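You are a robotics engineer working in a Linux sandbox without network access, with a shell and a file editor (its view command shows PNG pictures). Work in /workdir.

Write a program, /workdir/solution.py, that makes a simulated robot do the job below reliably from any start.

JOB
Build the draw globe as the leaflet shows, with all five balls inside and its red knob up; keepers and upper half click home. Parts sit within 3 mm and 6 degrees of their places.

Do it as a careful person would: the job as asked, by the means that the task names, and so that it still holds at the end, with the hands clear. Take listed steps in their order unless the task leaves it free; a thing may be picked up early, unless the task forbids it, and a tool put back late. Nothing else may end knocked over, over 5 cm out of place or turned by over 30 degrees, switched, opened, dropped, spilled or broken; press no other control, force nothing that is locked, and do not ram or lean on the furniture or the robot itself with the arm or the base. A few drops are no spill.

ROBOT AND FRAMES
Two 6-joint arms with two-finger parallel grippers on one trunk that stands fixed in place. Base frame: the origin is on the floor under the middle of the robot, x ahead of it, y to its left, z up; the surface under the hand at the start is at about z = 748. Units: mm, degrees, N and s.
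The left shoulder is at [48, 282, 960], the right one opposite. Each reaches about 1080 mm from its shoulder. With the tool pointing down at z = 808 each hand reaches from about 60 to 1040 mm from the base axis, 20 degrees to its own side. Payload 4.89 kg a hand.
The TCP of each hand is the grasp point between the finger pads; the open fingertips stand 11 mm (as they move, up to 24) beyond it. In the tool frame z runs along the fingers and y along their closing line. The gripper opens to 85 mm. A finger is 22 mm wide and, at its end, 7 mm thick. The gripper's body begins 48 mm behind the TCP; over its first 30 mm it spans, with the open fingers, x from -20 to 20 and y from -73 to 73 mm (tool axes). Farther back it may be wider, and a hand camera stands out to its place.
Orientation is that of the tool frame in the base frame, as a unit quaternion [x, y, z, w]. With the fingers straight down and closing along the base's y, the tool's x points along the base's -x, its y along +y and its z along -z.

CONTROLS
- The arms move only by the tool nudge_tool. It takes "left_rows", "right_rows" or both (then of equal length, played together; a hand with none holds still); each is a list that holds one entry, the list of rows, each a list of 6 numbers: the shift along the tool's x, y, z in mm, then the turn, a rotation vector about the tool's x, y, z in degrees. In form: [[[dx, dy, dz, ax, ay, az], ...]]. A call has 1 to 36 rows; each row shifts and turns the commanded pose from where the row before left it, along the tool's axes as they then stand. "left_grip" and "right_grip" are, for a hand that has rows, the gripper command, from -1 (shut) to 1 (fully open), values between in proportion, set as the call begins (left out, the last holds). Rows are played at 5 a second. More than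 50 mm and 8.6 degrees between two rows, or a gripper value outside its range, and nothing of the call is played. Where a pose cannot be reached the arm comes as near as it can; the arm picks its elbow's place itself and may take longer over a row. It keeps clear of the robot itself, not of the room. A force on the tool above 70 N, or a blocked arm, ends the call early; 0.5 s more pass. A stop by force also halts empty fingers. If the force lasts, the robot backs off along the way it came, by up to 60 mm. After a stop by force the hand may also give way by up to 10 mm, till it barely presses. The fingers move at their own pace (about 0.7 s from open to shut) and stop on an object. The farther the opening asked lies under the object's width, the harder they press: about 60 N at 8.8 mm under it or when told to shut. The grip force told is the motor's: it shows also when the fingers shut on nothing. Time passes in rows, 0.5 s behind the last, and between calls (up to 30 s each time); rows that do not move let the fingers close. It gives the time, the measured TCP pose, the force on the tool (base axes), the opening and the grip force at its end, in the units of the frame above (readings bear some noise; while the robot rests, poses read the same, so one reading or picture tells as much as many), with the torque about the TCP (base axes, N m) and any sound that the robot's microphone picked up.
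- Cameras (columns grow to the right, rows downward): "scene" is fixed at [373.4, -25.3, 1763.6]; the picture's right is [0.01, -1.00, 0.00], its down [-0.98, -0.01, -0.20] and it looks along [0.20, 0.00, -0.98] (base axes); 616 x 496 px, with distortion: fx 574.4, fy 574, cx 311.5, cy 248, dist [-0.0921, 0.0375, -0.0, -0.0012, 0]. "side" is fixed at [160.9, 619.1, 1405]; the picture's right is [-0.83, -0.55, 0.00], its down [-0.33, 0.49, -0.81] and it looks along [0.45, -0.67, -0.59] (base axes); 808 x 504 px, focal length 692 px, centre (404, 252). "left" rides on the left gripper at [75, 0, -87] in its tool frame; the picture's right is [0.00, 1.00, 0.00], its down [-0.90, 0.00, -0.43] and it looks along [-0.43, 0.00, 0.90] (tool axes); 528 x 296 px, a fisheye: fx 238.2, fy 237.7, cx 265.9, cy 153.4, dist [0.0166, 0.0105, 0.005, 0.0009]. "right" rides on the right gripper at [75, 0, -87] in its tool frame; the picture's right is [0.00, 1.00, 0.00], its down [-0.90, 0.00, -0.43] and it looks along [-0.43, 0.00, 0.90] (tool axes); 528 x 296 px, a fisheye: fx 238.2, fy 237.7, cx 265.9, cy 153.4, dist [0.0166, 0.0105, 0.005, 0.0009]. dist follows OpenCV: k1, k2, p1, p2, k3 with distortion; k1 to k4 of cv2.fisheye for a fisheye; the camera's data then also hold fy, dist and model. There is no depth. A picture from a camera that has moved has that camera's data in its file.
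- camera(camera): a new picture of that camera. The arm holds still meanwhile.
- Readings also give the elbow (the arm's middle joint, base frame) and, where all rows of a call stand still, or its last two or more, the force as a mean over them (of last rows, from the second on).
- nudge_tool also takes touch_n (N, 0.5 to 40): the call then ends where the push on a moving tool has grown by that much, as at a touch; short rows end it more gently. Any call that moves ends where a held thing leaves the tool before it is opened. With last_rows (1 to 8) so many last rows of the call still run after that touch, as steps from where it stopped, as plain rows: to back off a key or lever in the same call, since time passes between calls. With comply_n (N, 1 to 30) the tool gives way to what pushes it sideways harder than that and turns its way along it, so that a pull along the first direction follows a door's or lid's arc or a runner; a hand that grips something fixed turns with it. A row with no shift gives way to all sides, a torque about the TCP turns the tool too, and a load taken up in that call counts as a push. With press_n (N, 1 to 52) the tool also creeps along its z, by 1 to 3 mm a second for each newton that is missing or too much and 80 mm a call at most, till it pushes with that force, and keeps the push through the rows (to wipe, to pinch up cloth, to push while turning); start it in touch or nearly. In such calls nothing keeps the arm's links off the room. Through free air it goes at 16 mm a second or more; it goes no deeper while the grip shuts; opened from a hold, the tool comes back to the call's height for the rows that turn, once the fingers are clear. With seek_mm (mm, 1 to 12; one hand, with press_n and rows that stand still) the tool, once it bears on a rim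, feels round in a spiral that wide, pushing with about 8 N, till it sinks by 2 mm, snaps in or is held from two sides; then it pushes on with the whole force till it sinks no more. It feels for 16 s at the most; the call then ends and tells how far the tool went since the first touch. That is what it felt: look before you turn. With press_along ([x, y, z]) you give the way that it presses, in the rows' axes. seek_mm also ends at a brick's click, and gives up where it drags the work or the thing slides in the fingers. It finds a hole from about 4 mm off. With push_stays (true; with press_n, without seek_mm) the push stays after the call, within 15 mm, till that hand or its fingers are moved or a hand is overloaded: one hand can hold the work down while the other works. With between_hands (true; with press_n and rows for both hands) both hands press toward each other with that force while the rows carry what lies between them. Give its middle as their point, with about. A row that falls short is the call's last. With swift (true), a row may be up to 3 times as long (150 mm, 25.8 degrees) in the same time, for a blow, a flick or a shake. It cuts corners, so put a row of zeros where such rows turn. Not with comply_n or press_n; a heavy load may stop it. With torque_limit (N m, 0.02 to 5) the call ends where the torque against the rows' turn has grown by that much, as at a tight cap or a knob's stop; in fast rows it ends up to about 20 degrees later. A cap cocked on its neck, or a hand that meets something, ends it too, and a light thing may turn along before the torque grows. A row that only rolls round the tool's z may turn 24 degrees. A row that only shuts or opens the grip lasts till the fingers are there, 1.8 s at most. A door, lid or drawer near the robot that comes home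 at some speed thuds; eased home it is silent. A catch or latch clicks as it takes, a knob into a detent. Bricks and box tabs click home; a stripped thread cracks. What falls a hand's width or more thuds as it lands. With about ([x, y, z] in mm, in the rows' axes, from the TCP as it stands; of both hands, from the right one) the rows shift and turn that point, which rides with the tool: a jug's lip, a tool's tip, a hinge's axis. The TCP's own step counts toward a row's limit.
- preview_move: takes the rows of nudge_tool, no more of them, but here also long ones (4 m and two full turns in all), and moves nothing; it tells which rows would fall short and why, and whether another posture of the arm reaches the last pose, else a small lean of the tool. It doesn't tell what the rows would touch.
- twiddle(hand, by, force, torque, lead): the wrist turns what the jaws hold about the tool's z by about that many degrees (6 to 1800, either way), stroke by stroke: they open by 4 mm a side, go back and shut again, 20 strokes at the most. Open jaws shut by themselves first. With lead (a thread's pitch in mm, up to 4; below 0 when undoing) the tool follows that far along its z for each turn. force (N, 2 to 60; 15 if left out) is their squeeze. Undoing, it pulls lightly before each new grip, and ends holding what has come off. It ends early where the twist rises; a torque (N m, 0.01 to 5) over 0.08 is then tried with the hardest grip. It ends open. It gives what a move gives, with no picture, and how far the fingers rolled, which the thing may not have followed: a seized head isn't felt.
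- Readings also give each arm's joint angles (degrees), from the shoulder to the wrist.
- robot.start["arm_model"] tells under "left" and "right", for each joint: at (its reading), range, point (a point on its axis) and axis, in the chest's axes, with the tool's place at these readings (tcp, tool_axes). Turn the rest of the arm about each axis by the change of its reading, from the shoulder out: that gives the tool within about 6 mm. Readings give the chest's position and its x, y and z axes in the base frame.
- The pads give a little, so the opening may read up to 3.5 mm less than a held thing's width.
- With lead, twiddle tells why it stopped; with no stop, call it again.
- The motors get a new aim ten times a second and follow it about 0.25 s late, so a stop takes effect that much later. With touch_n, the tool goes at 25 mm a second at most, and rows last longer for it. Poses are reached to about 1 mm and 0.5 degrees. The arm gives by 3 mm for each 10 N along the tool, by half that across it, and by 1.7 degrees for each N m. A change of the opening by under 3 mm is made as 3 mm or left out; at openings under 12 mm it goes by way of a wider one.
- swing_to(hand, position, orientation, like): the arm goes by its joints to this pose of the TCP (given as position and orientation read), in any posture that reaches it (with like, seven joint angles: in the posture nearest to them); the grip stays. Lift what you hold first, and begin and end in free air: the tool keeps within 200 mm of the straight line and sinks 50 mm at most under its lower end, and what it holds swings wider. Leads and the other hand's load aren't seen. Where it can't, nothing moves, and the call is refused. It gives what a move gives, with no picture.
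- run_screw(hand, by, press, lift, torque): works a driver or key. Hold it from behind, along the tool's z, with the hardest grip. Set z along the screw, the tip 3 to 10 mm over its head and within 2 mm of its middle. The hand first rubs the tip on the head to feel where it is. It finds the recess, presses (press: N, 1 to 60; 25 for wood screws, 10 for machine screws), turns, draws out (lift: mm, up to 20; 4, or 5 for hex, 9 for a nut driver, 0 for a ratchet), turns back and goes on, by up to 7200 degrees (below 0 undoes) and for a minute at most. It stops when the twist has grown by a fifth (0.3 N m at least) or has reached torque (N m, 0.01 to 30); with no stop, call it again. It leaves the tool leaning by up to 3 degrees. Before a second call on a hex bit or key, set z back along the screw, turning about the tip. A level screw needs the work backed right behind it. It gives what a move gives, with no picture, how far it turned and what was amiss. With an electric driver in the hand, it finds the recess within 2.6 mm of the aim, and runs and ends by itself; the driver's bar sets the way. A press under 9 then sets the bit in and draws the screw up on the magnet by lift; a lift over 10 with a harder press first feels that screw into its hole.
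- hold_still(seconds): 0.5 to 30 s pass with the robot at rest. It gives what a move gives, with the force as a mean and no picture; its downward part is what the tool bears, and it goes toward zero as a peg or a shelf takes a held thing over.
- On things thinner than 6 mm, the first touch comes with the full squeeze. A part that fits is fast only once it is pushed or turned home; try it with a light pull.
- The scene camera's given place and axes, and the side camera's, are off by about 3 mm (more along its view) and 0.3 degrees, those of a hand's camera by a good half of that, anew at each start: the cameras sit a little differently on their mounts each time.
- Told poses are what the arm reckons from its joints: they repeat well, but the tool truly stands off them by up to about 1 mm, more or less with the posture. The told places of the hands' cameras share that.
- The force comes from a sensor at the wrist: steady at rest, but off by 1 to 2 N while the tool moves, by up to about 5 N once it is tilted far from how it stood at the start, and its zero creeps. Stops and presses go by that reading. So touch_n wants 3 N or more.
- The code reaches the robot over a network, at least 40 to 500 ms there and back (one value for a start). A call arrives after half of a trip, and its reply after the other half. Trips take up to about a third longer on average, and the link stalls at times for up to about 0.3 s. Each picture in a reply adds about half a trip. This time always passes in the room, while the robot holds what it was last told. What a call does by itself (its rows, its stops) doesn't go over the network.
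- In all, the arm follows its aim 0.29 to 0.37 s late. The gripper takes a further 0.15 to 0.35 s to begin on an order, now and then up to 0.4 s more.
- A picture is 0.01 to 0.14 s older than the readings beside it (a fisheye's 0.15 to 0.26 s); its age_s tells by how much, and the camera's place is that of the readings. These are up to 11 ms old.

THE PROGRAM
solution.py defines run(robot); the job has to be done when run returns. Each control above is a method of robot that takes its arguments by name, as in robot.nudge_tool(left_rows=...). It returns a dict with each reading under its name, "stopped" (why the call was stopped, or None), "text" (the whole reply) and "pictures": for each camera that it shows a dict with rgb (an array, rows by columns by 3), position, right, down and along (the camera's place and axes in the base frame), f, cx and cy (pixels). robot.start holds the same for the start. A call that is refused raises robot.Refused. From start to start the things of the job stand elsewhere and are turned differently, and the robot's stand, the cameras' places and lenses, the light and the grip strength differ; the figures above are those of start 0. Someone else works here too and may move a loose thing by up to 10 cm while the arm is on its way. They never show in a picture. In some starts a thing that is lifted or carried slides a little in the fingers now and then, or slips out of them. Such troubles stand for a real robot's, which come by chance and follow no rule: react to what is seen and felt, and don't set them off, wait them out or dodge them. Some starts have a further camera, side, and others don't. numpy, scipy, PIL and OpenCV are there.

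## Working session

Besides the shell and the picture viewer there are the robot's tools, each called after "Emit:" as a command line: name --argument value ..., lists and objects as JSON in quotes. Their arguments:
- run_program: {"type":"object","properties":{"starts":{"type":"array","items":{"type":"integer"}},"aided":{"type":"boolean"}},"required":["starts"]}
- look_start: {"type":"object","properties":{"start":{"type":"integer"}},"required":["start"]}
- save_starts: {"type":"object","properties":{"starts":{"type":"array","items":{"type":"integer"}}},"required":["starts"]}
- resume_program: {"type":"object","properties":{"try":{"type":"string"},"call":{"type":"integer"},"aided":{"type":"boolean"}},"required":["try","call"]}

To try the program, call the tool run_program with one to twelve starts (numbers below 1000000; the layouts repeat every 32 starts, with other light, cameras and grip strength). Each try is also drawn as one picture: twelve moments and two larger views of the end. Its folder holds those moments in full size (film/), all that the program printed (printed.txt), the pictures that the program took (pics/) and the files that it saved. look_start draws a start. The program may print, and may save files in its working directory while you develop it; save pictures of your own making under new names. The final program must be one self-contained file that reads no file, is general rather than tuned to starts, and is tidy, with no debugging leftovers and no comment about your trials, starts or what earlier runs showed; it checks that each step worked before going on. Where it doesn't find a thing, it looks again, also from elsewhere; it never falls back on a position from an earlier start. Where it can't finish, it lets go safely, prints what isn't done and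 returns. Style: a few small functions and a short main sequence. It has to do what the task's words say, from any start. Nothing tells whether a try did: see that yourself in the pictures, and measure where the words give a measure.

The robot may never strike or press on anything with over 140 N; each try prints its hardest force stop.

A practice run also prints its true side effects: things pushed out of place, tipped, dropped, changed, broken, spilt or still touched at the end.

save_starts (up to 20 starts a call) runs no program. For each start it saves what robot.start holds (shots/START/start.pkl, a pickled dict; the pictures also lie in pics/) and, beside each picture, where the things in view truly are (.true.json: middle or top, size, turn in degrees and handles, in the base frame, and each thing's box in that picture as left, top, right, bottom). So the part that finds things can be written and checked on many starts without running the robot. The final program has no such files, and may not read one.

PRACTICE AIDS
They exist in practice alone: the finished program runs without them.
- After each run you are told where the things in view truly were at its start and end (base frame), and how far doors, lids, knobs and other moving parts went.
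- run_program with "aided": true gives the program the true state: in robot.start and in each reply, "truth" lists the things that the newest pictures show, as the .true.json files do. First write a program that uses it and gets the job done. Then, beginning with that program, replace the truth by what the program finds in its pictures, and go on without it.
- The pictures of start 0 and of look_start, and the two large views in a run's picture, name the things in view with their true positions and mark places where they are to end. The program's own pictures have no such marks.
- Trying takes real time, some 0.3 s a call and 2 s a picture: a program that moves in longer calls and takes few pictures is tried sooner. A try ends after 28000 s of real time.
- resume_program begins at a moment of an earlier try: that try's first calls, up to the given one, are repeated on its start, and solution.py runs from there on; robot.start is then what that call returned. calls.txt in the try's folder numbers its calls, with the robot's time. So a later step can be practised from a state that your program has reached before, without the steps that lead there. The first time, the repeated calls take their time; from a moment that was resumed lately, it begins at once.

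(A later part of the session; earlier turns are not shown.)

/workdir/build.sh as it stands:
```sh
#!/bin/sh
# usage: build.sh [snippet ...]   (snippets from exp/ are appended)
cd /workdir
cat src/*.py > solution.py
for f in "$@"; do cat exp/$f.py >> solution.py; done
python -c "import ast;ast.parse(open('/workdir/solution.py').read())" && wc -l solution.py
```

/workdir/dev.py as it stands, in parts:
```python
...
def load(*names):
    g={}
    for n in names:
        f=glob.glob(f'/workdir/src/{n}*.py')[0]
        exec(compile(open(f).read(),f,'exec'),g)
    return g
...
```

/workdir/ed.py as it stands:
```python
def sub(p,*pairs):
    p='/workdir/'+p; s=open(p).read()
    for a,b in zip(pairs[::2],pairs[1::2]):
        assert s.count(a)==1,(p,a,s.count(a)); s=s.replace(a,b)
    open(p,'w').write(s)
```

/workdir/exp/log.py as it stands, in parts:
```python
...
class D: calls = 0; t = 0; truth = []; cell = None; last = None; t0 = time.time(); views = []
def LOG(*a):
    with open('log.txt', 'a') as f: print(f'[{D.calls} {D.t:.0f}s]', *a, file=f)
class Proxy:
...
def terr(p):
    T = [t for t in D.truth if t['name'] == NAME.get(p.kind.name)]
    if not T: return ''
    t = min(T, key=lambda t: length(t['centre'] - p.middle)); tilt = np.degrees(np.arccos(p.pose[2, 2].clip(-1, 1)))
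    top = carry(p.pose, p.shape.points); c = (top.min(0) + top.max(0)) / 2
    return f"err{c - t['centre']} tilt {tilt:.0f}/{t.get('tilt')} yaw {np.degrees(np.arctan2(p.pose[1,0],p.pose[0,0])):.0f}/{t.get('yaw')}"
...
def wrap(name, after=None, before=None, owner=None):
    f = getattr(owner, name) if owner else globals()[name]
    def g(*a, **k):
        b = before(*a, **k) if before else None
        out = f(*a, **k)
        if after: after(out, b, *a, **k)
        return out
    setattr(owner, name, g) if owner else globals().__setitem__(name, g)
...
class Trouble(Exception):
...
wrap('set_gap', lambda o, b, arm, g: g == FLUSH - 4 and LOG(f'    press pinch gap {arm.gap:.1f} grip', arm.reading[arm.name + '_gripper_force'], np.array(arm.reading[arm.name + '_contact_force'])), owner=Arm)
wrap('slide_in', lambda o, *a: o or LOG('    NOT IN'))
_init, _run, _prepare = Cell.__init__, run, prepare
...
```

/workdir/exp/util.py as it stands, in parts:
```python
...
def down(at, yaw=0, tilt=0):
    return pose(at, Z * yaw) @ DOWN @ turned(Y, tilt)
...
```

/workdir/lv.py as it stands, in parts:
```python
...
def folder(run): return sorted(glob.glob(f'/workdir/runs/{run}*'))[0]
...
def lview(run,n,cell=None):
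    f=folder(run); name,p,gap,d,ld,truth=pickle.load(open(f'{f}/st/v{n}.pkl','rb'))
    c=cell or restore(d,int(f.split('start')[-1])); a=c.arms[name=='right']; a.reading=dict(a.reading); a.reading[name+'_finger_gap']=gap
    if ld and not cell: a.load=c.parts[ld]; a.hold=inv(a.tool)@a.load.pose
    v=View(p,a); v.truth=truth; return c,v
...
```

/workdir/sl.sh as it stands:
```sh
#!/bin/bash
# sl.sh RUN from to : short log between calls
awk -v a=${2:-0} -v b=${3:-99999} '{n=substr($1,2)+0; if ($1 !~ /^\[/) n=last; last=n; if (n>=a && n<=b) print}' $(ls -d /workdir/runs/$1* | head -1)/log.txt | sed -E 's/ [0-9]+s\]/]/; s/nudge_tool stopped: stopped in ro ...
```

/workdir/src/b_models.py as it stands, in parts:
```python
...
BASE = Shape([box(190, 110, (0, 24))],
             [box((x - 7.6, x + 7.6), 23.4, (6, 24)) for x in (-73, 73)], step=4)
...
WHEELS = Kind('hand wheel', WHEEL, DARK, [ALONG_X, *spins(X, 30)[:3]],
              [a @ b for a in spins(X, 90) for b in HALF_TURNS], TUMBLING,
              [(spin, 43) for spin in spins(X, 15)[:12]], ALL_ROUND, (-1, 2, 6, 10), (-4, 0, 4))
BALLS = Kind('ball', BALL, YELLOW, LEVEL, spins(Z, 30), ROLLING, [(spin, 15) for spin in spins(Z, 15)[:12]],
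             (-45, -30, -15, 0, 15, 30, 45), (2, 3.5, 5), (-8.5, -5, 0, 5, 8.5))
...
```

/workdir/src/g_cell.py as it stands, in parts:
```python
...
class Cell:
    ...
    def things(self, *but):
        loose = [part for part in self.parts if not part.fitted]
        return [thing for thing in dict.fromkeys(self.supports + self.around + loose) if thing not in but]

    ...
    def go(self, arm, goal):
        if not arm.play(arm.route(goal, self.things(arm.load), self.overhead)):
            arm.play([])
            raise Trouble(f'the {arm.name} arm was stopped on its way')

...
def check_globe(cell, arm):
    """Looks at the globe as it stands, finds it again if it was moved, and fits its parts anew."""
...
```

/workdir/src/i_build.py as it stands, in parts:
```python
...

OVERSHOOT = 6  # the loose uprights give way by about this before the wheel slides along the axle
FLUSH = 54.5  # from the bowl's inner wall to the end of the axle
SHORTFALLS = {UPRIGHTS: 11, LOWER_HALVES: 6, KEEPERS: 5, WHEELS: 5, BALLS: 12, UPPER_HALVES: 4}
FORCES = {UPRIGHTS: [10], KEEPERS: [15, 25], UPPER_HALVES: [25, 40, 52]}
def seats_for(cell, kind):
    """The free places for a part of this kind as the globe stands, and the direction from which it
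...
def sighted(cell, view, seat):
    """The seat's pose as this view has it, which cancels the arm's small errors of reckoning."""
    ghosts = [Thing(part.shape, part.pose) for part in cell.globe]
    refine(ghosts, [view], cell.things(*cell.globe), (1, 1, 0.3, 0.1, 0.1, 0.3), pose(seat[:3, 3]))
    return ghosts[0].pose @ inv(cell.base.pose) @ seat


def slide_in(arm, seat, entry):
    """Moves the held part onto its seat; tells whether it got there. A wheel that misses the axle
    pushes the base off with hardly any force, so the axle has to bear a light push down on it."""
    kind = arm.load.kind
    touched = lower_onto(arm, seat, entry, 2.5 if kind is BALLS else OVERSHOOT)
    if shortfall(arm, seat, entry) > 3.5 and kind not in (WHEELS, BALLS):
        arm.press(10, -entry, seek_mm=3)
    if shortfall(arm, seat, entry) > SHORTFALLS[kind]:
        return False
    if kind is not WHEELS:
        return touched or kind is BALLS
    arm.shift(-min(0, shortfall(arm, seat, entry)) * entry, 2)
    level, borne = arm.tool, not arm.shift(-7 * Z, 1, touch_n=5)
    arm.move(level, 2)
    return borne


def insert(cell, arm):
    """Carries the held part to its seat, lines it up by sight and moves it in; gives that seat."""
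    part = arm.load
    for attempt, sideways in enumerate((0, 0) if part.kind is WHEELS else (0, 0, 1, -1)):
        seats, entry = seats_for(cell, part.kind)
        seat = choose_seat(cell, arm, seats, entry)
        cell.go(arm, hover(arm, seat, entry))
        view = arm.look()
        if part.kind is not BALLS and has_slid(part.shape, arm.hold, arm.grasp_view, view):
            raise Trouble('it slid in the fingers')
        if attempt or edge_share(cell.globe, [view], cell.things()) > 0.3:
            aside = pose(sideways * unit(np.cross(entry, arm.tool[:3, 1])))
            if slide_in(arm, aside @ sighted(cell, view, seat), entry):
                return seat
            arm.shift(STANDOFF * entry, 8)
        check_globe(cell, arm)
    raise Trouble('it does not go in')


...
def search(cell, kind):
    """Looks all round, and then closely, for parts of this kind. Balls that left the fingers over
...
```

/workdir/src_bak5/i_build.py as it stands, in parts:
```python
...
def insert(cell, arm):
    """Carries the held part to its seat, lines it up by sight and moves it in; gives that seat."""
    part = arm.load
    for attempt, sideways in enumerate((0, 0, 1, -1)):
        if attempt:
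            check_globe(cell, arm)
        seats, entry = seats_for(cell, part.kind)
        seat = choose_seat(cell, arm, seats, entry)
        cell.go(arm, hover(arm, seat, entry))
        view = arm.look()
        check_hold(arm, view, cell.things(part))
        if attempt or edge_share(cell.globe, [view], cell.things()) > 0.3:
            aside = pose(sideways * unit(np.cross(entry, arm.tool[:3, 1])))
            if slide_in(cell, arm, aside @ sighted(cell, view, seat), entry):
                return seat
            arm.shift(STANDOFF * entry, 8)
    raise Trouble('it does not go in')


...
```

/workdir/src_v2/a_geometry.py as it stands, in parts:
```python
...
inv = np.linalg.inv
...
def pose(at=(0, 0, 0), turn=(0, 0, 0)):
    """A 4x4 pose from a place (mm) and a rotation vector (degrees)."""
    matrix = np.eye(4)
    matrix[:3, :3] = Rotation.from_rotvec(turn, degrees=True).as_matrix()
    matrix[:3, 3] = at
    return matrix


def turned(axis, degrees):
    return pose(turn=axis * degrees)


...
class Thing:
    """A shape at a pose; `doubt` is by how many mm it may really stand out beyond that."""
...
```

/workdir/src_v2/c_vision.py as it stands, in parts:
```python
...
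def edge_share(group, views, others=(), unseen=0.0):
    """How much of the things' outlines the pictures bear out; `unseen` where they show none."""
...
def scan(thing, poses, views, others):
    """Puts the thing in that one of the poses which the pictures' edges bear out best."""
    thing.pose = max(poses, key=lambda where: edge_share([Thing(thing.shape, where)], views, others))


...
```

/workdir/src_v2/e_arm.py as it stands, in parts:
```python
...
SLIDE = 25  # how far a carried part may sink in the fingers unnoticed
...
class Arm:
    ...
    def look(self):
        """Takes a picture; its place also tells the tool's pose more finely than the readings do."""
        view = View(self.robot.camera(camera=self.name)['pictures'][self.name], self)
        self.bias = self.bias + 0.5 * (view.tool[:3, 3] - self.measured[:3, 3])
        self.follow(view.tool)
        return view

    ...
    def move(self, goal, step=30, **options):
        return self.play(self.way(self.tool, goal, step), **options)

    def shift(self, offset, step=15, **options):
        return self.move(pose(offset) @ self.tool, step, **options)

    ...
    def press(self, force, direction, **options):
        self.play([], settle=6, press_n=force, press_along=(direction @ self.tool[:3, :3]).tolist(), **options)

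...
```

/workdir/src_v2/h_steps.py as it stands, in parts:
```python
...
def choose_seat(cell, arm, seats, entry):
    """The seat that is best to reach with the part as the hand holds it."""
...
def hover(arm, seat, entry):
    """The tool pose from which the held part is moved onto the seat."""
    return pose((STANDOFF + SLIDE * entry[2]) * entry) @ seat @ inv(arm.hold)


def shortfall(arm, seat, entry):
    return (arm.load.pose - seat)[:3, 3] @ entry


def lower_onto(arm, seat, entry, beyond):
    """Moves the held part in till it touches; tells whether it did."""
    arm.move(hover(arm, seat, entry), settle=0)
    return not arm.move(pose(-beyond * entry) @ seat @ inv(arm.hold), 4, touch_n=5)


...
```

```bash
cd /workdir && cp final_v2.py solution.py; for s in 142 131; do echo "--- $s"; W=150 ./sl.sh 035_start$s | awk '/== hand wheel/{p=1} /== ball/{p=0} p' | grep -v "stock" | sed -E 's/upr\[[^]]*\] //g; s/ in \[.*//' | head -48; done; for s in 1034 1032 1021; do W=150 ./sl.sh 035_start$s | grep -E "pinch|NOT IN|== lead" | tr '\n' ';'; echo; done
```

```text
--- 142
[292] == hand wheel (real 764s cpu 149s)
[298] like relocate hand wheel 1.21 err[0.9 0.2 0.6] tilt 90/0 yaw 17/-162.0
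[298] pick right cost 0.5 tilt 5/0 w 43 at [-158.3 104.5 21.6] up [0.0 1.0 0.1]
[301] there True hand wheel edge 0.59 err[0.8 0.3 0.5] tilt 84/0 yaw 17/-162.0
[306] held gap 43.3
[308] sighted 0.47 [-0.2 0.1 -0.5] err[0.8 1.6 0.7] tilt 90/1 yaw 95/-85.0
[310] touch
[310] short 6.6 F [0.0 0.2 1.7]
[310] NOT IN
[315] like follow_base base 1.35 err[1.1 0.4 0.0] tilt 0/0 yaw 95/95.0
[315] globe low[-2.0 -0.4] kee[-0.4 -0.6] kee[2.1 -0.3] base moved [-3.7 -0.2 -0.0]
[317] sighted 0.41 [-0.4 -0.0 -0.4] err[0.9 0.8 -0.0] tilt 90/1 yaw 95/-85.0
[319] touch
[319] short -4.8 F [-0.3 1.0 0.4]
[321] touch
[328] like follow_base base 0.98 err[1.2 0.9 0.0] tilt 0/0 yaw 95/95.0
[328] globe low[-1.9 -0.3] han[3.2 0.6] kee[-0.5 -0.4] kee[-0.0 0.0] base moved [-14.5 0.1 -0.0]
[328] like confirm hand wheel 0.06 err[2.6 -11.3 88.0] tilt 0/144 yaw 94/95.0
[328] !! TROUBLE it is not seen in its place
[328] == hand wheel (real 858s cpu 162s)
[335] like relocate hand wheel 0.16 err[1.1 -13.7 91.4] tilt 4/144 yaw 89/95.0
[341] like relocate hand wheel 0.24 err[-11.0 5.7 17.4] tilt 6/144 yaw 178/95.0
[341] !! TROUBLE it is not where it was
[341] == hand wheel (real 921s cpu 182s)
[380] like relocate hand wheel 0.55 err[20.3 -213.0 4.8] tilt 6/144 yaw -90/95.0
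[380] == hand wheel (real 1044s cpu 212s)
[386] like relocate hand wheel 0.42 err[5.5 -209.4 2.8] tilt 96/144 yaw -85/95.0
[386] !! TROUBLE it is not where it was
[386] == hand wheel (real 1070s cpu 222s)
[427] like relocate hand wheel 0.00 err[200.3 350.1 -1.6] tilt 47/144 yaw -178/95.0
[427] !! TROUBLE it is not where it was
[427] == hand wheel (real 1182s cpu 252s)
[467] like relocate hand wheel 0.00 err[200.1 400.1 -1.0] tilt 59/144 yaw -178/95.0
[467] !! TROUBLE it is not where it was
[467] == hand wheel (real 1267s cpu 281s)
[506] like relocate hand wheel 0.42 err[7.0 -210.1 2.6] tilt 4/144 yaw -88/95.0
[506] !! TROUBLE it is not where it was
[506] == hand wheel (real 1353s cpu 314s)
[547] like relocate hand wheel 0.00 err[200.3 362.7 -1.2] tilt 136/144 yaw -178/95.0
[547] !! TROUBLE it is not where it was
[547] == hand wheel (real 1441s cpu 344s)
[587] like relocate hand wheel 0.00 err[197.8 399.4 -0.7] tilt 56/144 yaw -177/95.0
[587] !! TROUBLE it is not where it was
[587] == hand wheel (real 1529s cpu 373s)
[626] like relocate hand wheel 0.47 err[28.3 -213.9 0.7] tilt 10/144 yaw -89/95.0
[626] !! TROUBLE it is not where it was
[626] == hand wheel (real 1626s cpu 408s)
[666] like relocate hand wheel 0.40 err[27.2 -214.0 1.7] tilt 14/144 yaw -87/95.0
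--- 131
[214] == hand wheel (real 567s cpu 116s)
[221] like relocate hand wheel 1.30 err[-1.0 0.8 0.6] tilt 90/0 yaw 14/-165.0
[221] pick right cost 0.5 tilt 2/0 w 43 at [-187.1 -163.8 21.6] up [-0.0 1.0 0.0]
[224] there True hand wheel edge 0.63 err[-1.0 0.9 0.6] tilt 90/0 yaw 14/-165.0
[229] held gap 42.4
[231] sighted 0.40 [0.5 -0.5 -0.5] err[-0.8 0.6 1.8] tilt 90/0 yaw -8/172.0
[233] short -6.0 F [2.7 -0.6 -0.6]
[236] NOT IN
[241] like follow_base base 0.83 err[-0.1 1.4 0.0] tilt 0/0 yaw -8/-8.0
[241] globe low[-5.1 0.1] kee[2.0 0.1] kee[-4.9 -0.2] base moved [-13.5 0.1 -0.1]
[243] sighted 0.53 [0.3 -0.1 -0.5] err[-0.8 1.3 1.2] tilt 90/0 yaw -7/173.0
[245] touch
[245] short 9.0 F [1.9 -0.1 -2.0]
[245] NOT IN
[250] like follow_base base 0.95 err[-0.8 1.5 0.0] tilt 0/0 yaw -7/-7.0
[250] globe low[-3.9 0.0] kee[4.8 0.0] kee[-3.2 -0.1] base moved [-5.8 0.4 0.4]
[250] !! TROUBLE it does not go in
[254] touch
[254] short 1.1 F [0.5 0.0 -1.0]
[256] == hand wheel (real 683s cpu 131s)
[262] like relocate hand wheel 1.11 err[-0.8 0.8 -0.4] tilt 90/2 yaw -20/160.0
[262] pick right cost 0.4 tilt 6/0 w 43 at [-150.7 -140.9 29.6] up [0.0 1.0 -0.1]
[265] there True hand wheel edge 0.54 err[-0.8 0.8 -0.5] tilt 96/2 yaw -20/160.0
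[270] held gap 43.2
[272] sighted 0.47 [0.4 -0.4 -0.5] err[-0.4 1.1 0.8] tilt 90/0 yaw -7/172.0
[274] touch
[274] short 12.6 F [3.9 -0.1 -1.7]
[274] NOT IN
[279] like follow_base base 1.02 err[-0.6 1.6 0.0] tilt 0/0 yaw -7/-7.0
[279] globe low[-3.1 -0.0] kee[5.0 0.2] kee[-2.3 0.0] base moved [0.2 0.1 -0.0]
[281] sighted 0.43 [-1.4 -0.3 0.7] err[-0.8 0.9 0.4] tilt 90/0 yaw 172/-8.0
[283] touch
[283] short -3.1 F [3.1 -0.6 -0.9]
[285] touch
[292] like follow_base base 1.07 err[-0.7 1.7 0.0] tilt 0/0 yaw -7/-7.0
[292] globe low[-1.1 -0.1] han[-2.3 -0.7] kee[0.4 -0.3] kee[0.3 0.0] base moved [-0.2 0.1 0.1]
[292] like confirm hand wheel 1.23 err[-0.8 1.1 0.0] tilt 0/0 yaw -7/-7.0
[295] sighted 0.61 [-0.2 -0.0 0.6] 
[298] press pinch gap 54.4 grip 24.6 [0.2 -0.3 0.3]
[304] like follow_base base 1.10 err[-0.5 1.5 0.0] tilt 0/0 yaw -7/-7.0
[304] globe low[-0.5 -0.1] han[0.0 -0.4] kee[0.9 -0.1] kee[-0.1 -0.2] base moved [0.2 -0.2 -0.0]
[304] like confirm hand wheel 1.11 err[-0.3 0.8 -0.0] tilt 0/0 yaw -7/-7.0
[304] == lead squeezed True
[236] press pinch gap 54.3 grip 27.5 [-0.5 -0.1 0.4];[242] == lead squeezed True;[402] == lead upper half [-1.6 0.1 0.0 -0.8 0.0 0.0];
[224] press pinch gap 54.4 grip 16.0 [-0.4 1.3 -0.4];[230] == lead squeezed True;[392] == lead upper half [1.8 -0.5 -0.0 1.5 0.0 -0.0];
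[115] == lead lower half [-2.2 0.1 -0.0 0.4 -0.0 0.0];[258] NOT IN;[282] press pinch gap 54.3 grip 26.2 [0.9 -0.6 -0.3];[288] == lead squeezed True;
```

```bash
cd /workdir && cat > tw3.py <<'EOF'
"""held wheel at hover: estimate minus truth, sighted correction, outcome"""
import pickle,sys,glob,re,numpy as np
np.set_printoptions(precision=1,suppress=True,linewidth=200,floatmode='fixed')
R=[]
for f in sorted(sum((glob.glob(f'/workdir/runs/{r}_*') for r in sys.argv[1:]),[])):
    try: L=open(f+'/log.txt').read().split('\n')
    except FileNotFoundError: continue
    kind=None
    for i,l in enumerate(L):
        if '== ' in l: kind=l.split('== ')[1][:10]
        m=re.match(r'\[(\d+) .*sighted \S+ \[(.*?)\] err\[(.*?)\]',l)
        if not m or kind!='hand wheel': continue
        name,p,gap,d,ld,truth=pickle.load(open(f'{f}/st/v{m[1]}.pkl','rb'))
        base=d['parts'][0][1]; s=np.array(m[2].split(),float)@base[:3,:3]; e=np.array(m[3].split(),float)@base[:3,:3]
        tool=d['arms'][name=='right'][3]; W=d['parts'][ld][1]
        T={t['name']:t for t in truth}; w=T['hand wheel']; h=T.get('lower globe half',{})
        nxt=' '.join(L[i+1:i+9]); g=re.search(r'base moved \[\s*(\S+)',nxt); moved=float(g[1]) if g else np.nan
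        miss='NOT IN' in nxt.split('globe')[0] or moved<-8
        half=[q[1] for q in d['parts'] if q[0]=='lower half'][0]
        dz=w['centre'][2]-W[2,3]+half[2,3]+s[2]-850
        R.append((miss,moved,dz,s[2],e[2],s[1],tool[:3,0]@base[:3,0],gap,(w['tilt']+45)%90-45,h.get('tilt',np.nan),half[2,3]))
R=np.array(R,float); print('n',len(R),'misses',R[:,0].sum())
print('cols: miss moved true_dz sighted_z err_z sighted_y cam_outboard gap wheel_tilt half_tilt half_z')
for k in (0,1): print(k,'mean',np.nanmean(R[R[:,0]==k],0),'\n   sd',np.nanstd(R[R[:,0]==k],0))
for lo,hi in (-9,-1.5),(-1.5,-1),(-1,-.5),(-.5,0),(0,.5),(.5,9):
    S=R[(R[:,2]>=lo)&(R[:,2]<hi)]; print('dz',lo,hi,'n',len(S),'missed',S[:,0].sum())
print(R[R[:,0]==1][:,1:])
for sd in (1,-1): S=R[R[:,6]*sd>.5]; print('cam side',sd,len(S),S[:,0].sum(),S[:,2:5].mean(0),S[:,2:5].std(0))
EOF
python tw3.py 020 021 022 026 034 035
```

```text
n 56 misses 14.0
cols: miss moved true_dz sighted_z err_z sighted_y cam_outboard gap wheel_tilt half_tilt half_z
0 mean [  0.0  -0.6  -0.2  -0.0   0.3  -0.0  -0.4  42.6   0.5   0.2 850.1] 
   sd [0.0 0.9 0.5 0.5 0.4 0.3 0.9 0.4 0.7 0.4 0.1]
1 mean [  1.0  -7.9  -1.1  -0.4   0.8   0.1  -1.0  42.7   0.8   0.1 850.0] 
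   sd [0.0 5.8 1.0 0.2 1.0 0.4 0.0 0.4 0.4 0.3 0.1]
dz -9 -1.5 n 3 missed 3.0
dz -1.5 -1 n 5 missed 2.0
dz -1 -0.5 n 17 missed 6.0
dz -0.5 0 n 15 missed 2.0
dz 0 0.5 n 12 missed 1.0
dz 0.5 9 n 4 missed 0.0
[[ -1.9  -0.9  -0.5   0.6   0.2  -1.0  42.4   1.0   0.0 850.2]
 [ -0.5  -0.9  -0.3   0.7   0.6  -1.0  43.3   1.0   0.0 850.2]
 [ -2.4  -0.3  -0.8  -0.3   0.8  -1.0  42.5   1.0   0.0 850.2]
 [ -4.5  -0.7  -0.2   0.6  -0.5  -1.0  42.2   1.0   0.0 850.2]
 [-15.1  -4.1  -0.3   3.8  -0.1  -1.0  42.4   1.0   0.0 850.0]
 [-12.7  -0.7  -0.1   0.6   0.1  -1.0  42.3   1.0   0.0 850.0]
 [ -6.8   0.0  -0.2  -0.2   0.2  -1.0  42.3   1.0   0.0 850.0]
 [-13.5  -0.8  -0.5   0.3  -0.1  -1.0  42.9   1.0   0.0 850.0]
 [-15.8  -0.8  -0.6   0.2  -0.1  -1.0  42.4   1.0   0.0 850.0]
 [-13.5  -2.3  -0.5   1.8  -0.4  -1.0  42.4   0.0   0.0 850.0]
 [ -5.8  -1.7  -0.5   1.2  -0.1  -1.0  42.4   0.0   0.0 850.0]
 [  0.2  -1.3  -0.5   0.8  -0.3  -1.0  43.2   0.0   0.0 850.0]
 [ -3.7  -1.2  -0.5   0.7   0.2  -1.0  43.3   1.0   0.0 850.0]
 [-14.5  -0.4  -0.4  -0.0   0.4  -1.0  43.3   1.0   1.0 850.0]]
cam side 1 13 0.0 [0.3 0.6 0.4] [0.3 0.2 0.3]
cam side -1 42 14.0 [-0.7 -0.4  0.4] [0.7 0.2 0.7]
```

```bash
cd /workdir
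python - <<'EOF'
from ed import sub
sub('src/i_build.py',
'''    return ghosts[0].pose @ inv(cell.base.pose) @ seat
''','''    seen = ghosts[0].pose @ inv(cell.base.pose) @ seat
    return pose((seat - seen)[2, 3] * Z) @ seen


def feel_hold(cell, arm, seat, entry):
    """Rests the held wheel on top of the keeper, which tells how high it sits in the fingers."""
    resting = pose(RESTING * Z - 18 * entry) @ seat
    cell.go(arm, pose(SLIDE * Z) @ resting @ inv(arm.hold))
    arm.shift(-(SLIDE + 5) * Z, 1, touch_n=3)
    arm.look()
    error = shortfall(arm, resting, Z)
    arm.shift(SLIDE * Z)
    if abs(error) > 4:
        raise Trouble('it does not sit in the fingers as it was taken')
    arm.hold = inv(arm.tool) @ pose(-error * Z) @ arm.load.pose
''',
'''        seat = choose_seat(cell, arm, seats, entry)
''','''        seat = choose_seat(cell, arm, seats, entry)
        if part.kind is WHEELS:
            feel_hold(cell, arm, seat, entry)
''',
"FLUSH = 54.5","RESTING = 47.4  # the wheel's middle lies so far above the axle when it rests on a keeper\nFLUSH = 54.5")
sub('exp/log.py',"wrap('slide_in',","wrap('feel_hold', lambda o, b, cell, arm, *a: LOG('    felt', (arm.tool @ arm.hold - arm.tool @ b)[2, 3].round(2), terr(arm.load)), lambda cell, arm, *a: arm.hold)\nwrap('slide_in',")
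EOF
cat > exp/cw.py <<'EOF'


_insert = insert
class Done(BaseException): pass
def along(name, entry): return [np.array(t['centre']) @ entry for t in D.truth if t['name'] == name][0]
def insert(cell, arm):
    if arm.load.kind is not WHEELS: return _insert(cell, arm)
    seats, entry = seats_for(cell, WHEELS)
    for _ in range(3):
        feel_hold(cell, arm, choose_seat(cell, arm, seats, entry), entry)
    series = [[(0, z, 0) for z in (0.5, 1, 1.5, 2, 2.5, 3, 3.5)], [(0, z, 0) for z in (0, -.5, -1, -1.5, -2)],
              [(y, .7, 0) for y in (.8, 1.6, 2.4, 3.2)], [(-y, .7, 0) for y in (.8, 1.6, 2.4, 3.2)], [(0, .7, r) for r in (4, 8)]]
    for values in series:
        for dy, dz, roll in values:
            seats, entry = seats_for(cell, WHEELS)
            seat = choose_seat(cell, arm, seats, entry)
            cell.go(arm, hover(arm, seat, entry))
            view = arm.look()
            before = along('lower globe half', entry), along('draw globe base', entry)
            aim = pose(dy * np.cross(Z, entry) + dz * Z) @ sighted(cell, view, seat)
            aim = aim @ turned(X, roll)
            touched = lower_onto(arm, aim, entry, -4)
            F = np.array(arm.reading[arm.name + '_contact_force'])
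            arm.look()
            moved = along('lower globe half', entry) - before[0]
            wz = [t['centre'][2] for t in D.truth if t['name'] == 'hand wheel']
            depth = 13 - (shortfall(arm, aim, entry) - 4) + moved
            LOG(f'CW dy {dy} dz {dz} roll {roll} depth {depth:.1f} half {moved:.1f} base {along("draw globe base", entry) - before[1]:.1f} Fz {F[2]:.1f} wz {wz} cam {arm.tool[:3, 0] @ entry:.0f}')
            arm.move(hover(arm, aim, entry), 6)
            check_globe(cell, arm)
            if depth < 7: break
    raise Done
_run2 = run
def run(robot):
    try: _run2(robot)
    except Done: pass
EOF
./build.sh log cw
```

```text
1904 solution.py
```

Emit:
run_program --starts '[1021,131,1032]' --aided true

```text
start 1021: the program ran to its end; ended at 872 s after 359 calls; force stops 0; side effects: globe wheel is still touched; picture: runs/036_start1021/film.png
truly, at the start (base frame, mm): draw globe base middle [723.0, 35.0, 752.0], turned 8.0 degrees; forked upright middle [588.0, 122.0, 799.0], turned 106.0 degrees; forked upright middle [539.0, 354.0, 799.0], turned -113.0 degrees; lower globe half middle [755.0, 238.0, 779.0], turned -90.0 degrees; number ball middle [514.0, -51.0, 747.0], turned -49.0 degrees; number ball middle [491.0, 82.0, 747.0], turned 179.0 degrees; number ball middle [547.0, -36.0, 747.0], turned 70.0 degrees; number ball middle [532.0, -285.0, 747.0], turned 149.0 degrees; number ball middle [807.0, -56.0, 747.0], turned 92.0 degrees; hand wheel middle [515.0, 153.0, 761.0], turned 19.0 degrees; axle keeper middle [501.0, 205.0, 748.0], turned 85.0 degrees; axle keeper middle [693.0, 365.0, 748.0], turned -87.0 degrees; upper globe half middle [715.0, -177.0, 785.0], turned -75.0 degrees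; thumb nut middle [560.0, -380.0, 756.0], turned -90.0 degrees; drip catcher middle [630.0, -380.0, 761.0], turned -90.0 degrees; batter funnel middle [755.0, -415.0, 800.0], turned -90.0 degrees
truly, at the end (base frame, mm): draw globe base middle [692.0, 31.0, 752.0], turned 8.0 degrees; forked upright middle [766.0, 41.0, 805.0], turned 8.0 degrees; forked upright middle [618.0, 20.0, 805.0], turned -172.0 degrees; lower globe half middle [688.0, 30.0, 826.0], turned -172.0 degrees; number ball middle [514.0, -51.0, 747.0], turned -49.0 degrees; number ball middle [491.0, 82.0, 747.0], turned 179.0 degrees; number ball middle [547.0, -36.0, 747.0], turned 70.0 degrees; number ball middle [532.0, -285.0, 747.0], turned 149.0 degrees; number ball middle [807.0, -56.0, 747.0], turned 92.0 degrees; hand wheel middle [690.0, 58.0, 968.0], turned -70.0 degrees; axle keeper middle [768.0, 42.0, 867.0], turned -172.0 degrees; axle keeper middle [616.0, 20.0, 867.0], turned -172.0 degrees; upper globe half middle [715.0, -177.0, 785.0], turned -75.0 degrees; draw globe leaflet middle [941.0, 30.0, 873.0], turned -90.0 degrees; bridge bar middle [560.0, -625.0, 754.0], turned -90.0 degrees; thumb nut middle [560.0, -455.0, 756.0], turned -90.0 degrees

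start 131: the program ran to its end; ended at 766 s after 300 calls; force stops 0; side effects: globe wheel is still touched; picture: runs/036_start131/film.png
truly, at the start (base frame, mm): draw globe base middle [707.0, 14.0, 752.0], turned -8.0 degrees; forked upright middle [666.0, 366.0, 799.0], turned -96.0 degrees; forked upright middle [555.0, -38.0, 799.0], turned -163.0 degrees; lower globe half middle [755.0, 238.0, 779.0], turned -90.0 degrees; number ball middle [691.0, -273.0, 747.0], turned -33.0 degrees; number ball middle [597.0, -11.0, 747.0], turned -174.0 degrees; number ball middle [616.0, -207.0, 763.0], turned 179.0 degrees; number ball middle [521.0, 128.0, 747.0], turned 127.0 degrees; number ball middle [563.0, -219.0, 755.0], turned -9.0 degrees; hand wheel middle [503.0, -134.0, 761.0], turned -165.0 degrees; axle keeper middle [569.0, 362.0, 748.0], turned 70.0 degrees; axle keeper middle [507.0, 78.0, 748.0], turned -107.0 degrees; upper globe half middle [711.0, -187.0, 785.0], turned 176.0 degrees; batter funnel middle [755.0, -415.0, 800.0], turned -90.0 degrees; drip catcher middle [630.0, -380.0, 761.0], turned -90.0 degrees; thumb nut middle [560.0, -380.0, 756.0], turned -90.0 degrees
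truly, at the end (base frame, mm): draw globe base middle [688.0, 17.0, 752.0], turned -7.0 degrees; forked upright middle [614.0, 27.0, 805.0], turned 173.0 degrees; forked upright middle [762.0, 8.0, 805.0], turned 173.0 degrees; lower globe half middle [684.0, 18.0, 826.0], turned 172.0 degrees; number ball middle [691.0, -273.0, 747.0], turned -33.0 degrees; number ball middle [588.0, 108.0, 747.0], turned -115.0 degrees; number ball middle [616.0, -207.0, 763.0], turned 179.0 degrees; number ball middle [521.0, 128.0, 747.0], turned 127.0 degrees; number ball middle [563.0, -219.0, 755.0], turned -9.0 degrees; hand wheel middle [678.0, -9.0, 978.0], turned -110.0 degrees; axle keeper middle [612.0, 27.0, 867.0], turned 173.0 degrees; axle keeper middle [764.0, 7.0, 867.0], turned 173.0 degrees; upper globe half middle [711.0, -187.0, 785.0], turned 176.0 degrees; draw globe leaflet middle [941.0, 30.0, 873.0], turned -90.0 degrees; folded blue t-shirt middle [656.0, 508.0, 791.0], turned -90.0 degrees; folded blue t-shirt middle [658.0, 515.0, 771.0], turned -89.0 degrees

start 1032: the program ran to its end; ended at 828 s after 307 calls; force stops 0; side effects: globe wheel is still touched; picture: runs/036_start1032/film.png
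truly, at the start (base frame, mm): draw globe base middle [690.0, 30.0, 752.0], turned -90.0 degrees; forked upright middle [654.0, 187.0, 807.0], turned 34.0 degrees; forked upright middle [594.0, 105.0, 799.0], turned 130.0 degrees; lower globe half middle [755.0, 238.0, 779.0], turned -90.0 degrees; number ball middle [588.0, -62.0, 747.0], turned -112.0 degrees; number ball middle [539.0, 113.0, 747.0], turned 35.0 degrees; number ball middle [497.0, -295.0, 747.0], turned 155.0 degrees; number ball middle [806.0, -16.0, 747.0], turned 38.0 degrees; number ball middle [506.0, -252.0, 747.0], turned 122.0 degrees; hand wheel middle [803.0, -49.0, 761.0], turned 87.0 degrees; axle keeper middle [507.0, -36.0, 748.0], turned 47.0 degrees; axle keeper middle [556.0, -73.0, 750.0], turned 62.0 degrees; upper globe half middle [720.0, -210.0, 785.0], turned 129.0 degrees; thumb nut middle [560.0, -380.0, 756.0], turned -90.0 degrees; drip catcher middle [630.0, -380.0, 761.0], turned -90.0 degrees; folded blue t-shirt middle [656.0, 508.0, 791.0], turned -90.0 degrees
truly, at the end (base frame, mm): draw globe base middle [690.0, 60.0, 752.0], turned -90.0 degrees; forked upright middle [690.0, 135.0, 805.0], turned 90.0 degrees; forked upright middle [690.0, -13.0, 805.0], turned 90.0 degrees; lower globe half middle [689.0, 65.0, 826.0], turned -90.0 degrees; number ball middle [588.0, -62.0, 747.0], turned -112.0 degrees; number ball middle [539.0, 113.0, 747.0], turned 35.0 degrees; number ball middle [497.0, -295.0, 747.0], turned 155.0 degrees; number ball middle [806.0, -16.0, 747.0], turned 38.0 degrees; number ball middle [506.0, -252.0, 747.0], turned 122.0 degrees; hand wheel middle [679.0, 22.0, 968.0], turned 70.0 degrees; axle keeper middle [690.0, -14.0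, 867.0], turned -90.0 degrees; axle keeper middle [690.0, 137.0, 867.0], turned 90.0 degrees; upper globe half middle [720.0, -210.0, 785.0], turned 129.0 degrees; draw globe leaflet middle [941.0, 16.0, 873.0], turned -90.0 degrees; folded blue t-shirt middle [656.0, 508.0, 791.0], turned -90.0 degrees; folded blue t-shirt middle [658.0, 515.0, 771.0], turned -89.0 degrees
```

```bash
cd /workdir && cp final_v2.py solution.py; for s in 1021 131 1032; do echo "--- $s"; W=120 ./sl.sh 036_start$s | grep -E "felt|CW|TROUBLE" | sed -E 's/ tilt.*//; s/CW //'; done
```

```text
--- 1021
[241] felt -1.48 err[1.6 0.8 25.4]
[245] felt -0.21 err[1.3 0.0 24.1]
[249] felt -0.02 err[1.0 0.2 23.9]
[254] dy 0 dz 0.5 roll 0 depth 8.9 half -4.1 base 0.0 Fz -1.4 wz [851.0] cam -1
[264] dy 0 dz 1 roll 0 depth 0.1 half -12.2 base -5.1 Fz -1.0 wz [852.0] cam -1
[274] dy 0 dz 0 roll 0 depth 12.9 half 0.0 base 0.0 Fz -1.3 wz [851.0] cam -1
[284] dy 0 dz -0.5 roll 0 depth 12.6 half -0.1 base 0.0 Fz -1.1 wz [850.0] cam -1
[294] dy 0 dz -1 roll 0 depth 11.9 half -1.1 base 0.0 Fz -0.9 wz [850.0] cam -1
[304] dy 0 dz -1.5 roll 0 depth 8.1 half -5.0 base -1.0 Fz -0.4 wz [850.0] cam -1
[314] dy 0 dz -2 roll 0 depth 8.6 half -4.0 base -4.1 Fz 0.3 wz [850.0] cam -1
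[324] dy 0.8 dz 0.7 roll 0 depth 10.1 half -3.0 base 0.0 Fz -1.9 wz [851.0] cam -1
[334] dy 1.6 dz 0.7 roll 0 depth 0.2 half -13.0 base -5.0 Fz -1.1 wz [852.0] cam -1
[344] dy -0.8 dz 0.7 roll 0 depth 0.4 half -12.0 base -9.1 Fz -0.6 wz [852.0] cam -1
[354] dy 0 dz 0.7 roll 4 depth 0.9 half -12.0 base -8.1 Fz -1.8 wz [852.0] cam -1
--- 131
[212] felt -1.98 err[-0.4 0.8 25.9]
[216] felt -0.06 err[0.0 1.1 23.9]
[220] felt 0.12 err[-0.3 1.1 23.8]
[225] dy 0 dz 0.5 roll 0 depth 9.8 half -3.0 base 0.0 Fz -1.7 wz [851.0] cam -1
[235] dy 0 dz 1 roll 0 depth 7.0 half -6.1 base -5.0 Fz -2.0 wz [852.0] cam -1
[245] dy 0 dz 1.5 roll 0 depth 9.4 half -4.0 base 0.0 Fz -2.0 wz [852.0] cam -1
[255] dy 0 dz 2 roll 0 depth -0.5 half -13.2 base -4.1 Fz -0.7 wz [859.0] cam -1
[265] dy 0 dz 0 roll 0 depth -0.5 half -13.2 base -9.1 Fz -0.8 wz [857.0] cam -1
[275] dy 0.8 dz 0.7 roll 0 depth 0.3 half -6.1 base -2.1 Fz -1.8 wz [858.0] cam -1
[285] dy -0.8 dz 0.7 roll 0 depth 0.2 half -4.1 base 0.0 Fz -1.7 wz [858.0] cam -1
[295] dy 0 dz 0.7 roll 4 depth -0.4 half -4.1 base 0.0 Fz -2.1 wz [856.0] cam -1
--- 1032
[209] felt -1.64 err[-2.4 0.3 24.9]
[213] felt -0.04 err[-2.2 -0.5 23.3]
[217] felt -0.25 err[-3.0 0.5 23.5]
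[222] dy 0 dz 0.5 roll 0 depth 7.0 half -6.0 base -3.0 Fz -1.9 wz [851.0] cam 1
[232] dy 0 dz 0 roll 0 depth 8.8 half -4.0 base 0.0 Fz -2.7 wz [851.0] cam 1
[242] dy 0 dz -0.5 roll 0 depth 10.1 half -3.0 base 0.0 Fz -2.6 wz [851.0] cam -1
[252] dy 0 dz -1 roll 0 depth 12.1 half -1.0 base 0.0 Fz -0.9 wz [850.0] cam -1
[262] dy 0 dz -1.5 roll 0 depth 11.8 half -1.0 base 0.0 Fz -1.6 wz [851.0] cam 1
[272] dy 0 dz -2 roll 0 depth 12.8 half 0.0 base 0.0 Fz -1.4 wz [850.0] cam 1
[282] dy 0.8 dz 0.7 roll 0 depth -0.5 half -13.0 base -7.0 Fz -0.9 wz [852.0] cam 1
[292] dy -0.8 dz 0.7 roll 0 depth -0.9 half -13.0 base -10.0 Fz -0.7 wz [852.0] cam 1
[302] dy 0 dz 0.7 roll 4 depth -1.6 half -14.0 base -10.0 Fz -0.5 wz [852.0] cam 1
```

```bash
cd /workdir && python - <<'EOF'
from ed import sub
sub('src/i_build.py','RESTING = 47.4','RESTING = 48.4')
EOF
cat > pb.py <<'EOF'
from lv import *
import re
for run in sys.argv[1:]:
    out=[]
    for l in open(folder(run)+'/log.txt'):
        m=re.match(r'\[(\d+) .*CW .* base (\S+) .*cam (\S+)',l)
        if not m: continue
        cell,v=lview(run,int(m[1])); x=cell.base.pose[:3,0]; ways=np.arange(-3,24)
        others=[t for t in cell.things(cell.base) if t not in cell.globe]+[v.arm.load]
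        sc=np.array([edge_share([Thing(BASE,pose(-w*x)@cell.base.pose)],[v],cell.things(cell.base)) for w in ways])
        k=np.argmax(sc); rest=sc[abs(ways-ways[k])>3].max()
        out.append(f"c{m[3]} T{-float(m[2]):.0f} M{ways[k]} {sc[k]:.2f}/{rest:.2f}")
    print(run,'; '.join(out))
EOF
python pb.py 036_start1021 036_start131 036_start1032; python lv.py 036_start1032 282 252
```

```text
036_start1021 c-1 T-0 M0 0.62/0.43; c-1 T5 M5 0.45/0.33; c-1 T-0 M0 0.73/0.48; c-1 T-0 M0 0.64/0.44; c-1 T-0 M0 0.71/0.46; c-1 T1 M0 0.58/0.45; c-1 T4 M3 0.57/0.48; c-1 T-0 M0 0.61/0.46; c-1 T5 M5 0.50/0.39; c-1 T9 M9 0.42/0.34; c-1 T8 M9 0.44/0.35
036_start131 c-1 T-0 M-1 0.58/0.42; c-1 T5 M6 0.52/0.39; c-1 T-0 M0 0.63/0.42; c-1 T4 M4 0.51/0.37; c-1 T9 M8 0.49/0.37; c-1 T2 M2 0.57/0.41; c-1 T-0 M0 0.70/0.50; c-1 T-0 M0 0.61/0.43
036_start1032 c1 T3 M4 0.59/0.33; c1 T-0 M0 0.70/0.36; c-1 T-0 M0 0.69/0.49; c-1 T-0 M0 0.75/0.51; c1 T-0 M1 0.70/0.40; c1 T-0 M0 0.69/0.38; c1 T7 M7 0.75/0.42; c1 T10 M10 0.61/0.37; c1 T10 M11 0.74/0.46
```

View /workdir/v/a.png

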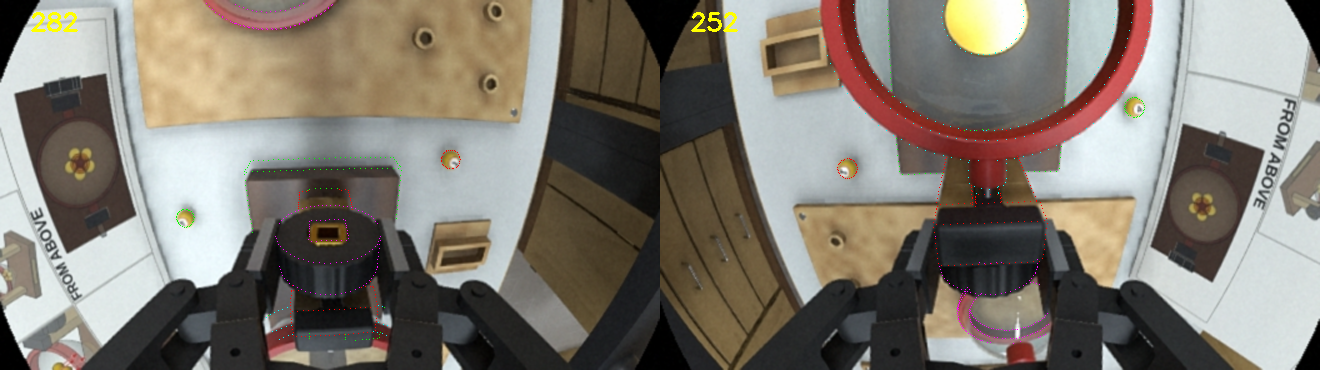

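```bash
cd /workdir && python - <<'EOF'
from ed import sub
B='src/i_build.py'; s=open(B).read()
old=s[s.index('def slide_in('):s.index('def insert(')]
new='''def slide_on(cell, arm, seat, entry):
    """Moves the held wheel onto the axle; tells whether it got there. A wheel that misses pushes the
    base off with hardly any force, so the base has to stay, and the axle to bear a light push down."""
    lower_onto(arm, seat, entry, 0)
    base = Thing(BASE, cell.base.pose)
    scan(base, [pose(-way * entry) @ base.pose for way in range(20)], [arm.look()], cell.things(cell.base))
    if shortfall(arm, base.pose @ inv(cell.base.pose) @ seat, entry) > SHORTFALLS[WHEELS]:
        return False
    level, borne = arm.tool, not arm.shift(-7 * Z, 1, touch_n=5)
    arm.move(level, 2)
    return borne


def slide_in(cell, arm, seat, entry):
    """Moves the held part onto its seat, feeling for it if need be; tells whether it got there."""
    kind = arm.load.kind
    if kind is WHEELS:
        return slide_on(cell, arm, seat, entry)
    touched = lower_onto(arm, seat, entry, 2.5 if kind is BALLS else 6)
    if shortfall(arm, seat, entry) > 3.5 and kind is not BALLS:
        arm.press(10, -entry, seek_mm=3)
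    return shortfall(arm, seat, entry) <= SHORTFALLS[kind] and (touched or kind is BALLS)


'''
sub(B,old,new,"if slide_in(arm, aside","if slide_in(cell, arm, aside","WHEELS: 5,","WHEELS: 3.5,",
"OVERSHOOT = 6  # the loose uprights give way by about this before the wheel slides along the axle\n","")
EOF
./build.sh; grep -n "class Evidence" -A92 src/d_find.py; sed -n '/^def likeness/,/^def still_there/p' src/c_vision.py; python lv.py 035_start142 326 328 $(ls runs/035_start142/st | grep v | sed 's/v//;s/.pkl//' | sort -n | awk '$1>341&&$1<378' | sed -n '2p;3p;10p;11p')
```

```text
1788 solution.py
5:class Evidence:
6-    """A block of space; each cell holds the mean of the cues that the views show there."""
7-
8-    def __init__(self, views, region, step, supports, backdrop=()):
9-        _, frame, half = region
10-        counts = (2 * half / step).astype(int) + 1
11-        self.views, self.supports = views, supports
12-        self.frame = frame @ pose(-half) @ np.diag([step, step, step, 1])
13-        self.places = carry(self.frame.astype(np.float32), np.moveaxis(np.indices(counts, np.float32), 0, -1))
14-        self.cues = np.zeros((*counts, ROOM + 1), np.float32)
15-        for view in views:
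16-            cues, to_camera = view.cues(backdrop), inv(view.camera).astype(np.float32)
17-            for layer, places in zip(self.cues, self.places):
18-                local = carry(to_camera, places)
19-                shown = cv2.remap(cues, view.pixels(local).astype(np.float32), None, cv2.INTER_LINEAR)
20-                layer += shown * (300 / length(local).clip(250))[..., None] ** 3
21-        self.cues /= self.cues[..., -1:] + 0.3
22-        self.cues[[0, -1]] = self.cues[:, [0, -1]] = self.cues[:, :, [0, -1]] = -0.5
23-        self.explain({*supports, *backdrop})
24-        self.cues[..., ROOM] = [distance(supports, places, True) for places in self.places]
25-
26-    def explain(self, things):
27-        """Takes the room of known things out of the evidence."""
28-        for thing, (layer, places) in itertools.product(things, zip(self.cues, self.places)):
29-            depth = Thing(thing.shape.filled, thing.pose).distance(places, reach=2)
30-            layer[depth < 1, :ROOM] = layer[depth < 1, :ROOM].clip(max=-0.01)
31-            layer[depth < -1.5, :ROOM] = -0.5
32-
33-    def sample(self, poses, points, cue):
34-        if len(poses) > 4000:
35-            return np.vstack([self.sample(half, points, cue) for half in np.array_split(poses, 2)])
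36-        cells = (inv(self.frame) @ poses).astype(np.float32)
37-        at = cells[:, :3, :3] @ points.T.astype(np.float32) + cells[:, :3, 3:] + 0.5
38-        at = np.ravel_multi_index(at.astype(np.int32).transpose(1, 0, 2), self.cues.shape[:3], mode='clip')
39-        return self.cues.reshape(-1, self.cues.shape[3])[at, cue]
40-
41-    def score(self, kind, poses):
42-        """High where a part has its colour inside, none outside, edges on its own, and a support."""
43-        inside, outside, edges, room = map(functools.partial(self.sample, poses), kind.probes,
44-                                           (kind.colour, kind.colour, EDGE, ROOM))
45-        return (inside.mean(1) - outside.clip(0).sum(1) / ((outside >= 0).sum(1) + 1)
46-                + 2 * edges.sum(1) / max(1, edges.shape[1]) - 0.04 * (np.abs(room.min(1)) - 1.5).clip(0))
47-
48-    def guesses(self, kind, count):
49-        """The likeliest different poses, by hill climbing from many places of the right colour."""
50-        random, swarm = np.random.default_rng(0), 2000 + 8000 * len(kind.rests) * bool(len(kind.probes[2]))
51-        odds = self.cues[..., kind.colour].clip(0) ** 2 * (0.03 + self.cues[..., EDGE].clip(0))
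52-        odds = (odds * (self.cues[..., ROOM] < 2 * kind.size)).ravel() + 1e-9
53-        seeds = self.places.reshape(-1, 3)[random.choice(len(odds), swarm, p=odds / odds.sum(dtype=float))]
54-        leaning = (random.random(swarm) < 0.4) & (kind.slack is TUMBLING)
55-        free = leaning[:, None] | (Z > 0)
56-        turns = (Rotation.from_rotvec(random.normal(0, 0.4, (swarm, 3)) * free)
57-                 * Rotation.from_rotvec(random.uniform(0, 2 * np.pi, (swarm, 1)) * Z))
58-        poses = random.choice(kind.rests, swarm)
59-        poses[:, :3, :3] = turns.as_matrix() @ poses[:, :3, :3]
60-        poses[:, :3, 3] = seeds - np.einsum('nij,nj->ni', poses[:, :3, :3], random.choice(kind.probes[0], swarm))
61-        for _ in range(3):
62-            poses[:, 2, 3] -= self.sample(poses, kind.probes[3], ROOM).min(1)
63-        scores, middle = np.full(swarm, -np.inf), kind.shape.bounds[1][:3, 3]
64-        for stride in np.geomspace(3 + kind.size / 10, 0.5, 80):
65-            steps = random.normal(0, stride, (2, len(poses), 3)) * (random.random((2, len(poses), 3)) < 0.6)
66-            trials = poses.copy()
67-            trials[:, :3, :3] = Rotation.from_rotvec(steps[0] * free / kind.size).as_matrix() @ poses[:, :3, :3]
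68-            steps[1, ~free[:, 0], 2] *= 0.3
69-            trials[:, :3, 3] += steps[1] + (poses - trials)[:, :3, :3] @ middle
70-            tried = self.score(kind, trials) - 0.03 * free[:, 0]
71-            poses[tried > scores], scores = trials[tried > scores], np.maximum(tried, scores)
72-            keep = np.argsort(-scores)[:int(0.9 * len(scores)) + 60]
73-            poses, scores, free = poses[keep], scores[keep], free[keep]
74-        found, flip = [], nudge(pose(middle), [0, 0, 0, *180 * (Y if len(kind.rests) > 1 else Z)])
75-        for where in poses:
76-            near = [apart for other in found if (apart := kind.apart(where, other))[0] < kind.size]
77-            if len(found) < count and len(near) < 3 and all((apart > (5, 20)).any() for apart in near):
78-                found += [where, where @ flip] if not near and kind.apart(where, where @ flip)[1] > 20 else [where]
79-        return found
80-
81-    def find(self, kind, known, count=9):
82-        """The best fit of a part of this kind, and its likeness."""
83-        fits, taken = [], [Thing(thing.shape.filled, thing.pose) for thing in known if thing.shape is not SHIRTS]
84-        for where in self.guesses(kind, count):
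85-            part, merit = Part(kind, where), self.score(kind, where[None])[0]
86-            views = nearest_views(self.views, part.middle)
87-            part.settle(self.supports)
88-            refine([part], views, known, kind.slack)
89-            part.settle(self.supports)
90-            free = np.mean(distance(taken, carry(part.pose, kind.probes[0])) < 0) < 0.15
91-            like = free * np.nan_to_num(likeness(part, views, known))
92-            fits.append((like + free + min(merit, self.score(kind, part.pose[None])[0] + 0.15), part, like))
93-        return max(fits, key=lambda fit: fit[0])[1:]
94-
95-
96-def nearest_views(views, point):
97-    views = [view for view in views if view.sees(point[None])[0]]
def likeness(part, views, others):
    """About 1 where the views show the part at its pose, near 0 where not; NaN if it is hidden."""
    inside = carry(part.pose, part.kind.probes[0])
    opaque = [Thing(other.shape.filled, other.pose) for other in others if other is not part]
    colours = colour_at(inside, part.kind.colour, views, opaque)
    if len(colours) < len(inside) / 4:
        return np.nan
    if part.kind is BALLS:
        return np.mean(colours) + edge_share([part], views, others) / 2
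    return min(1, 2 * np.mean(colours)) * edge_share([part], views, others) / 0.55


def still_there(part, view, others):
```

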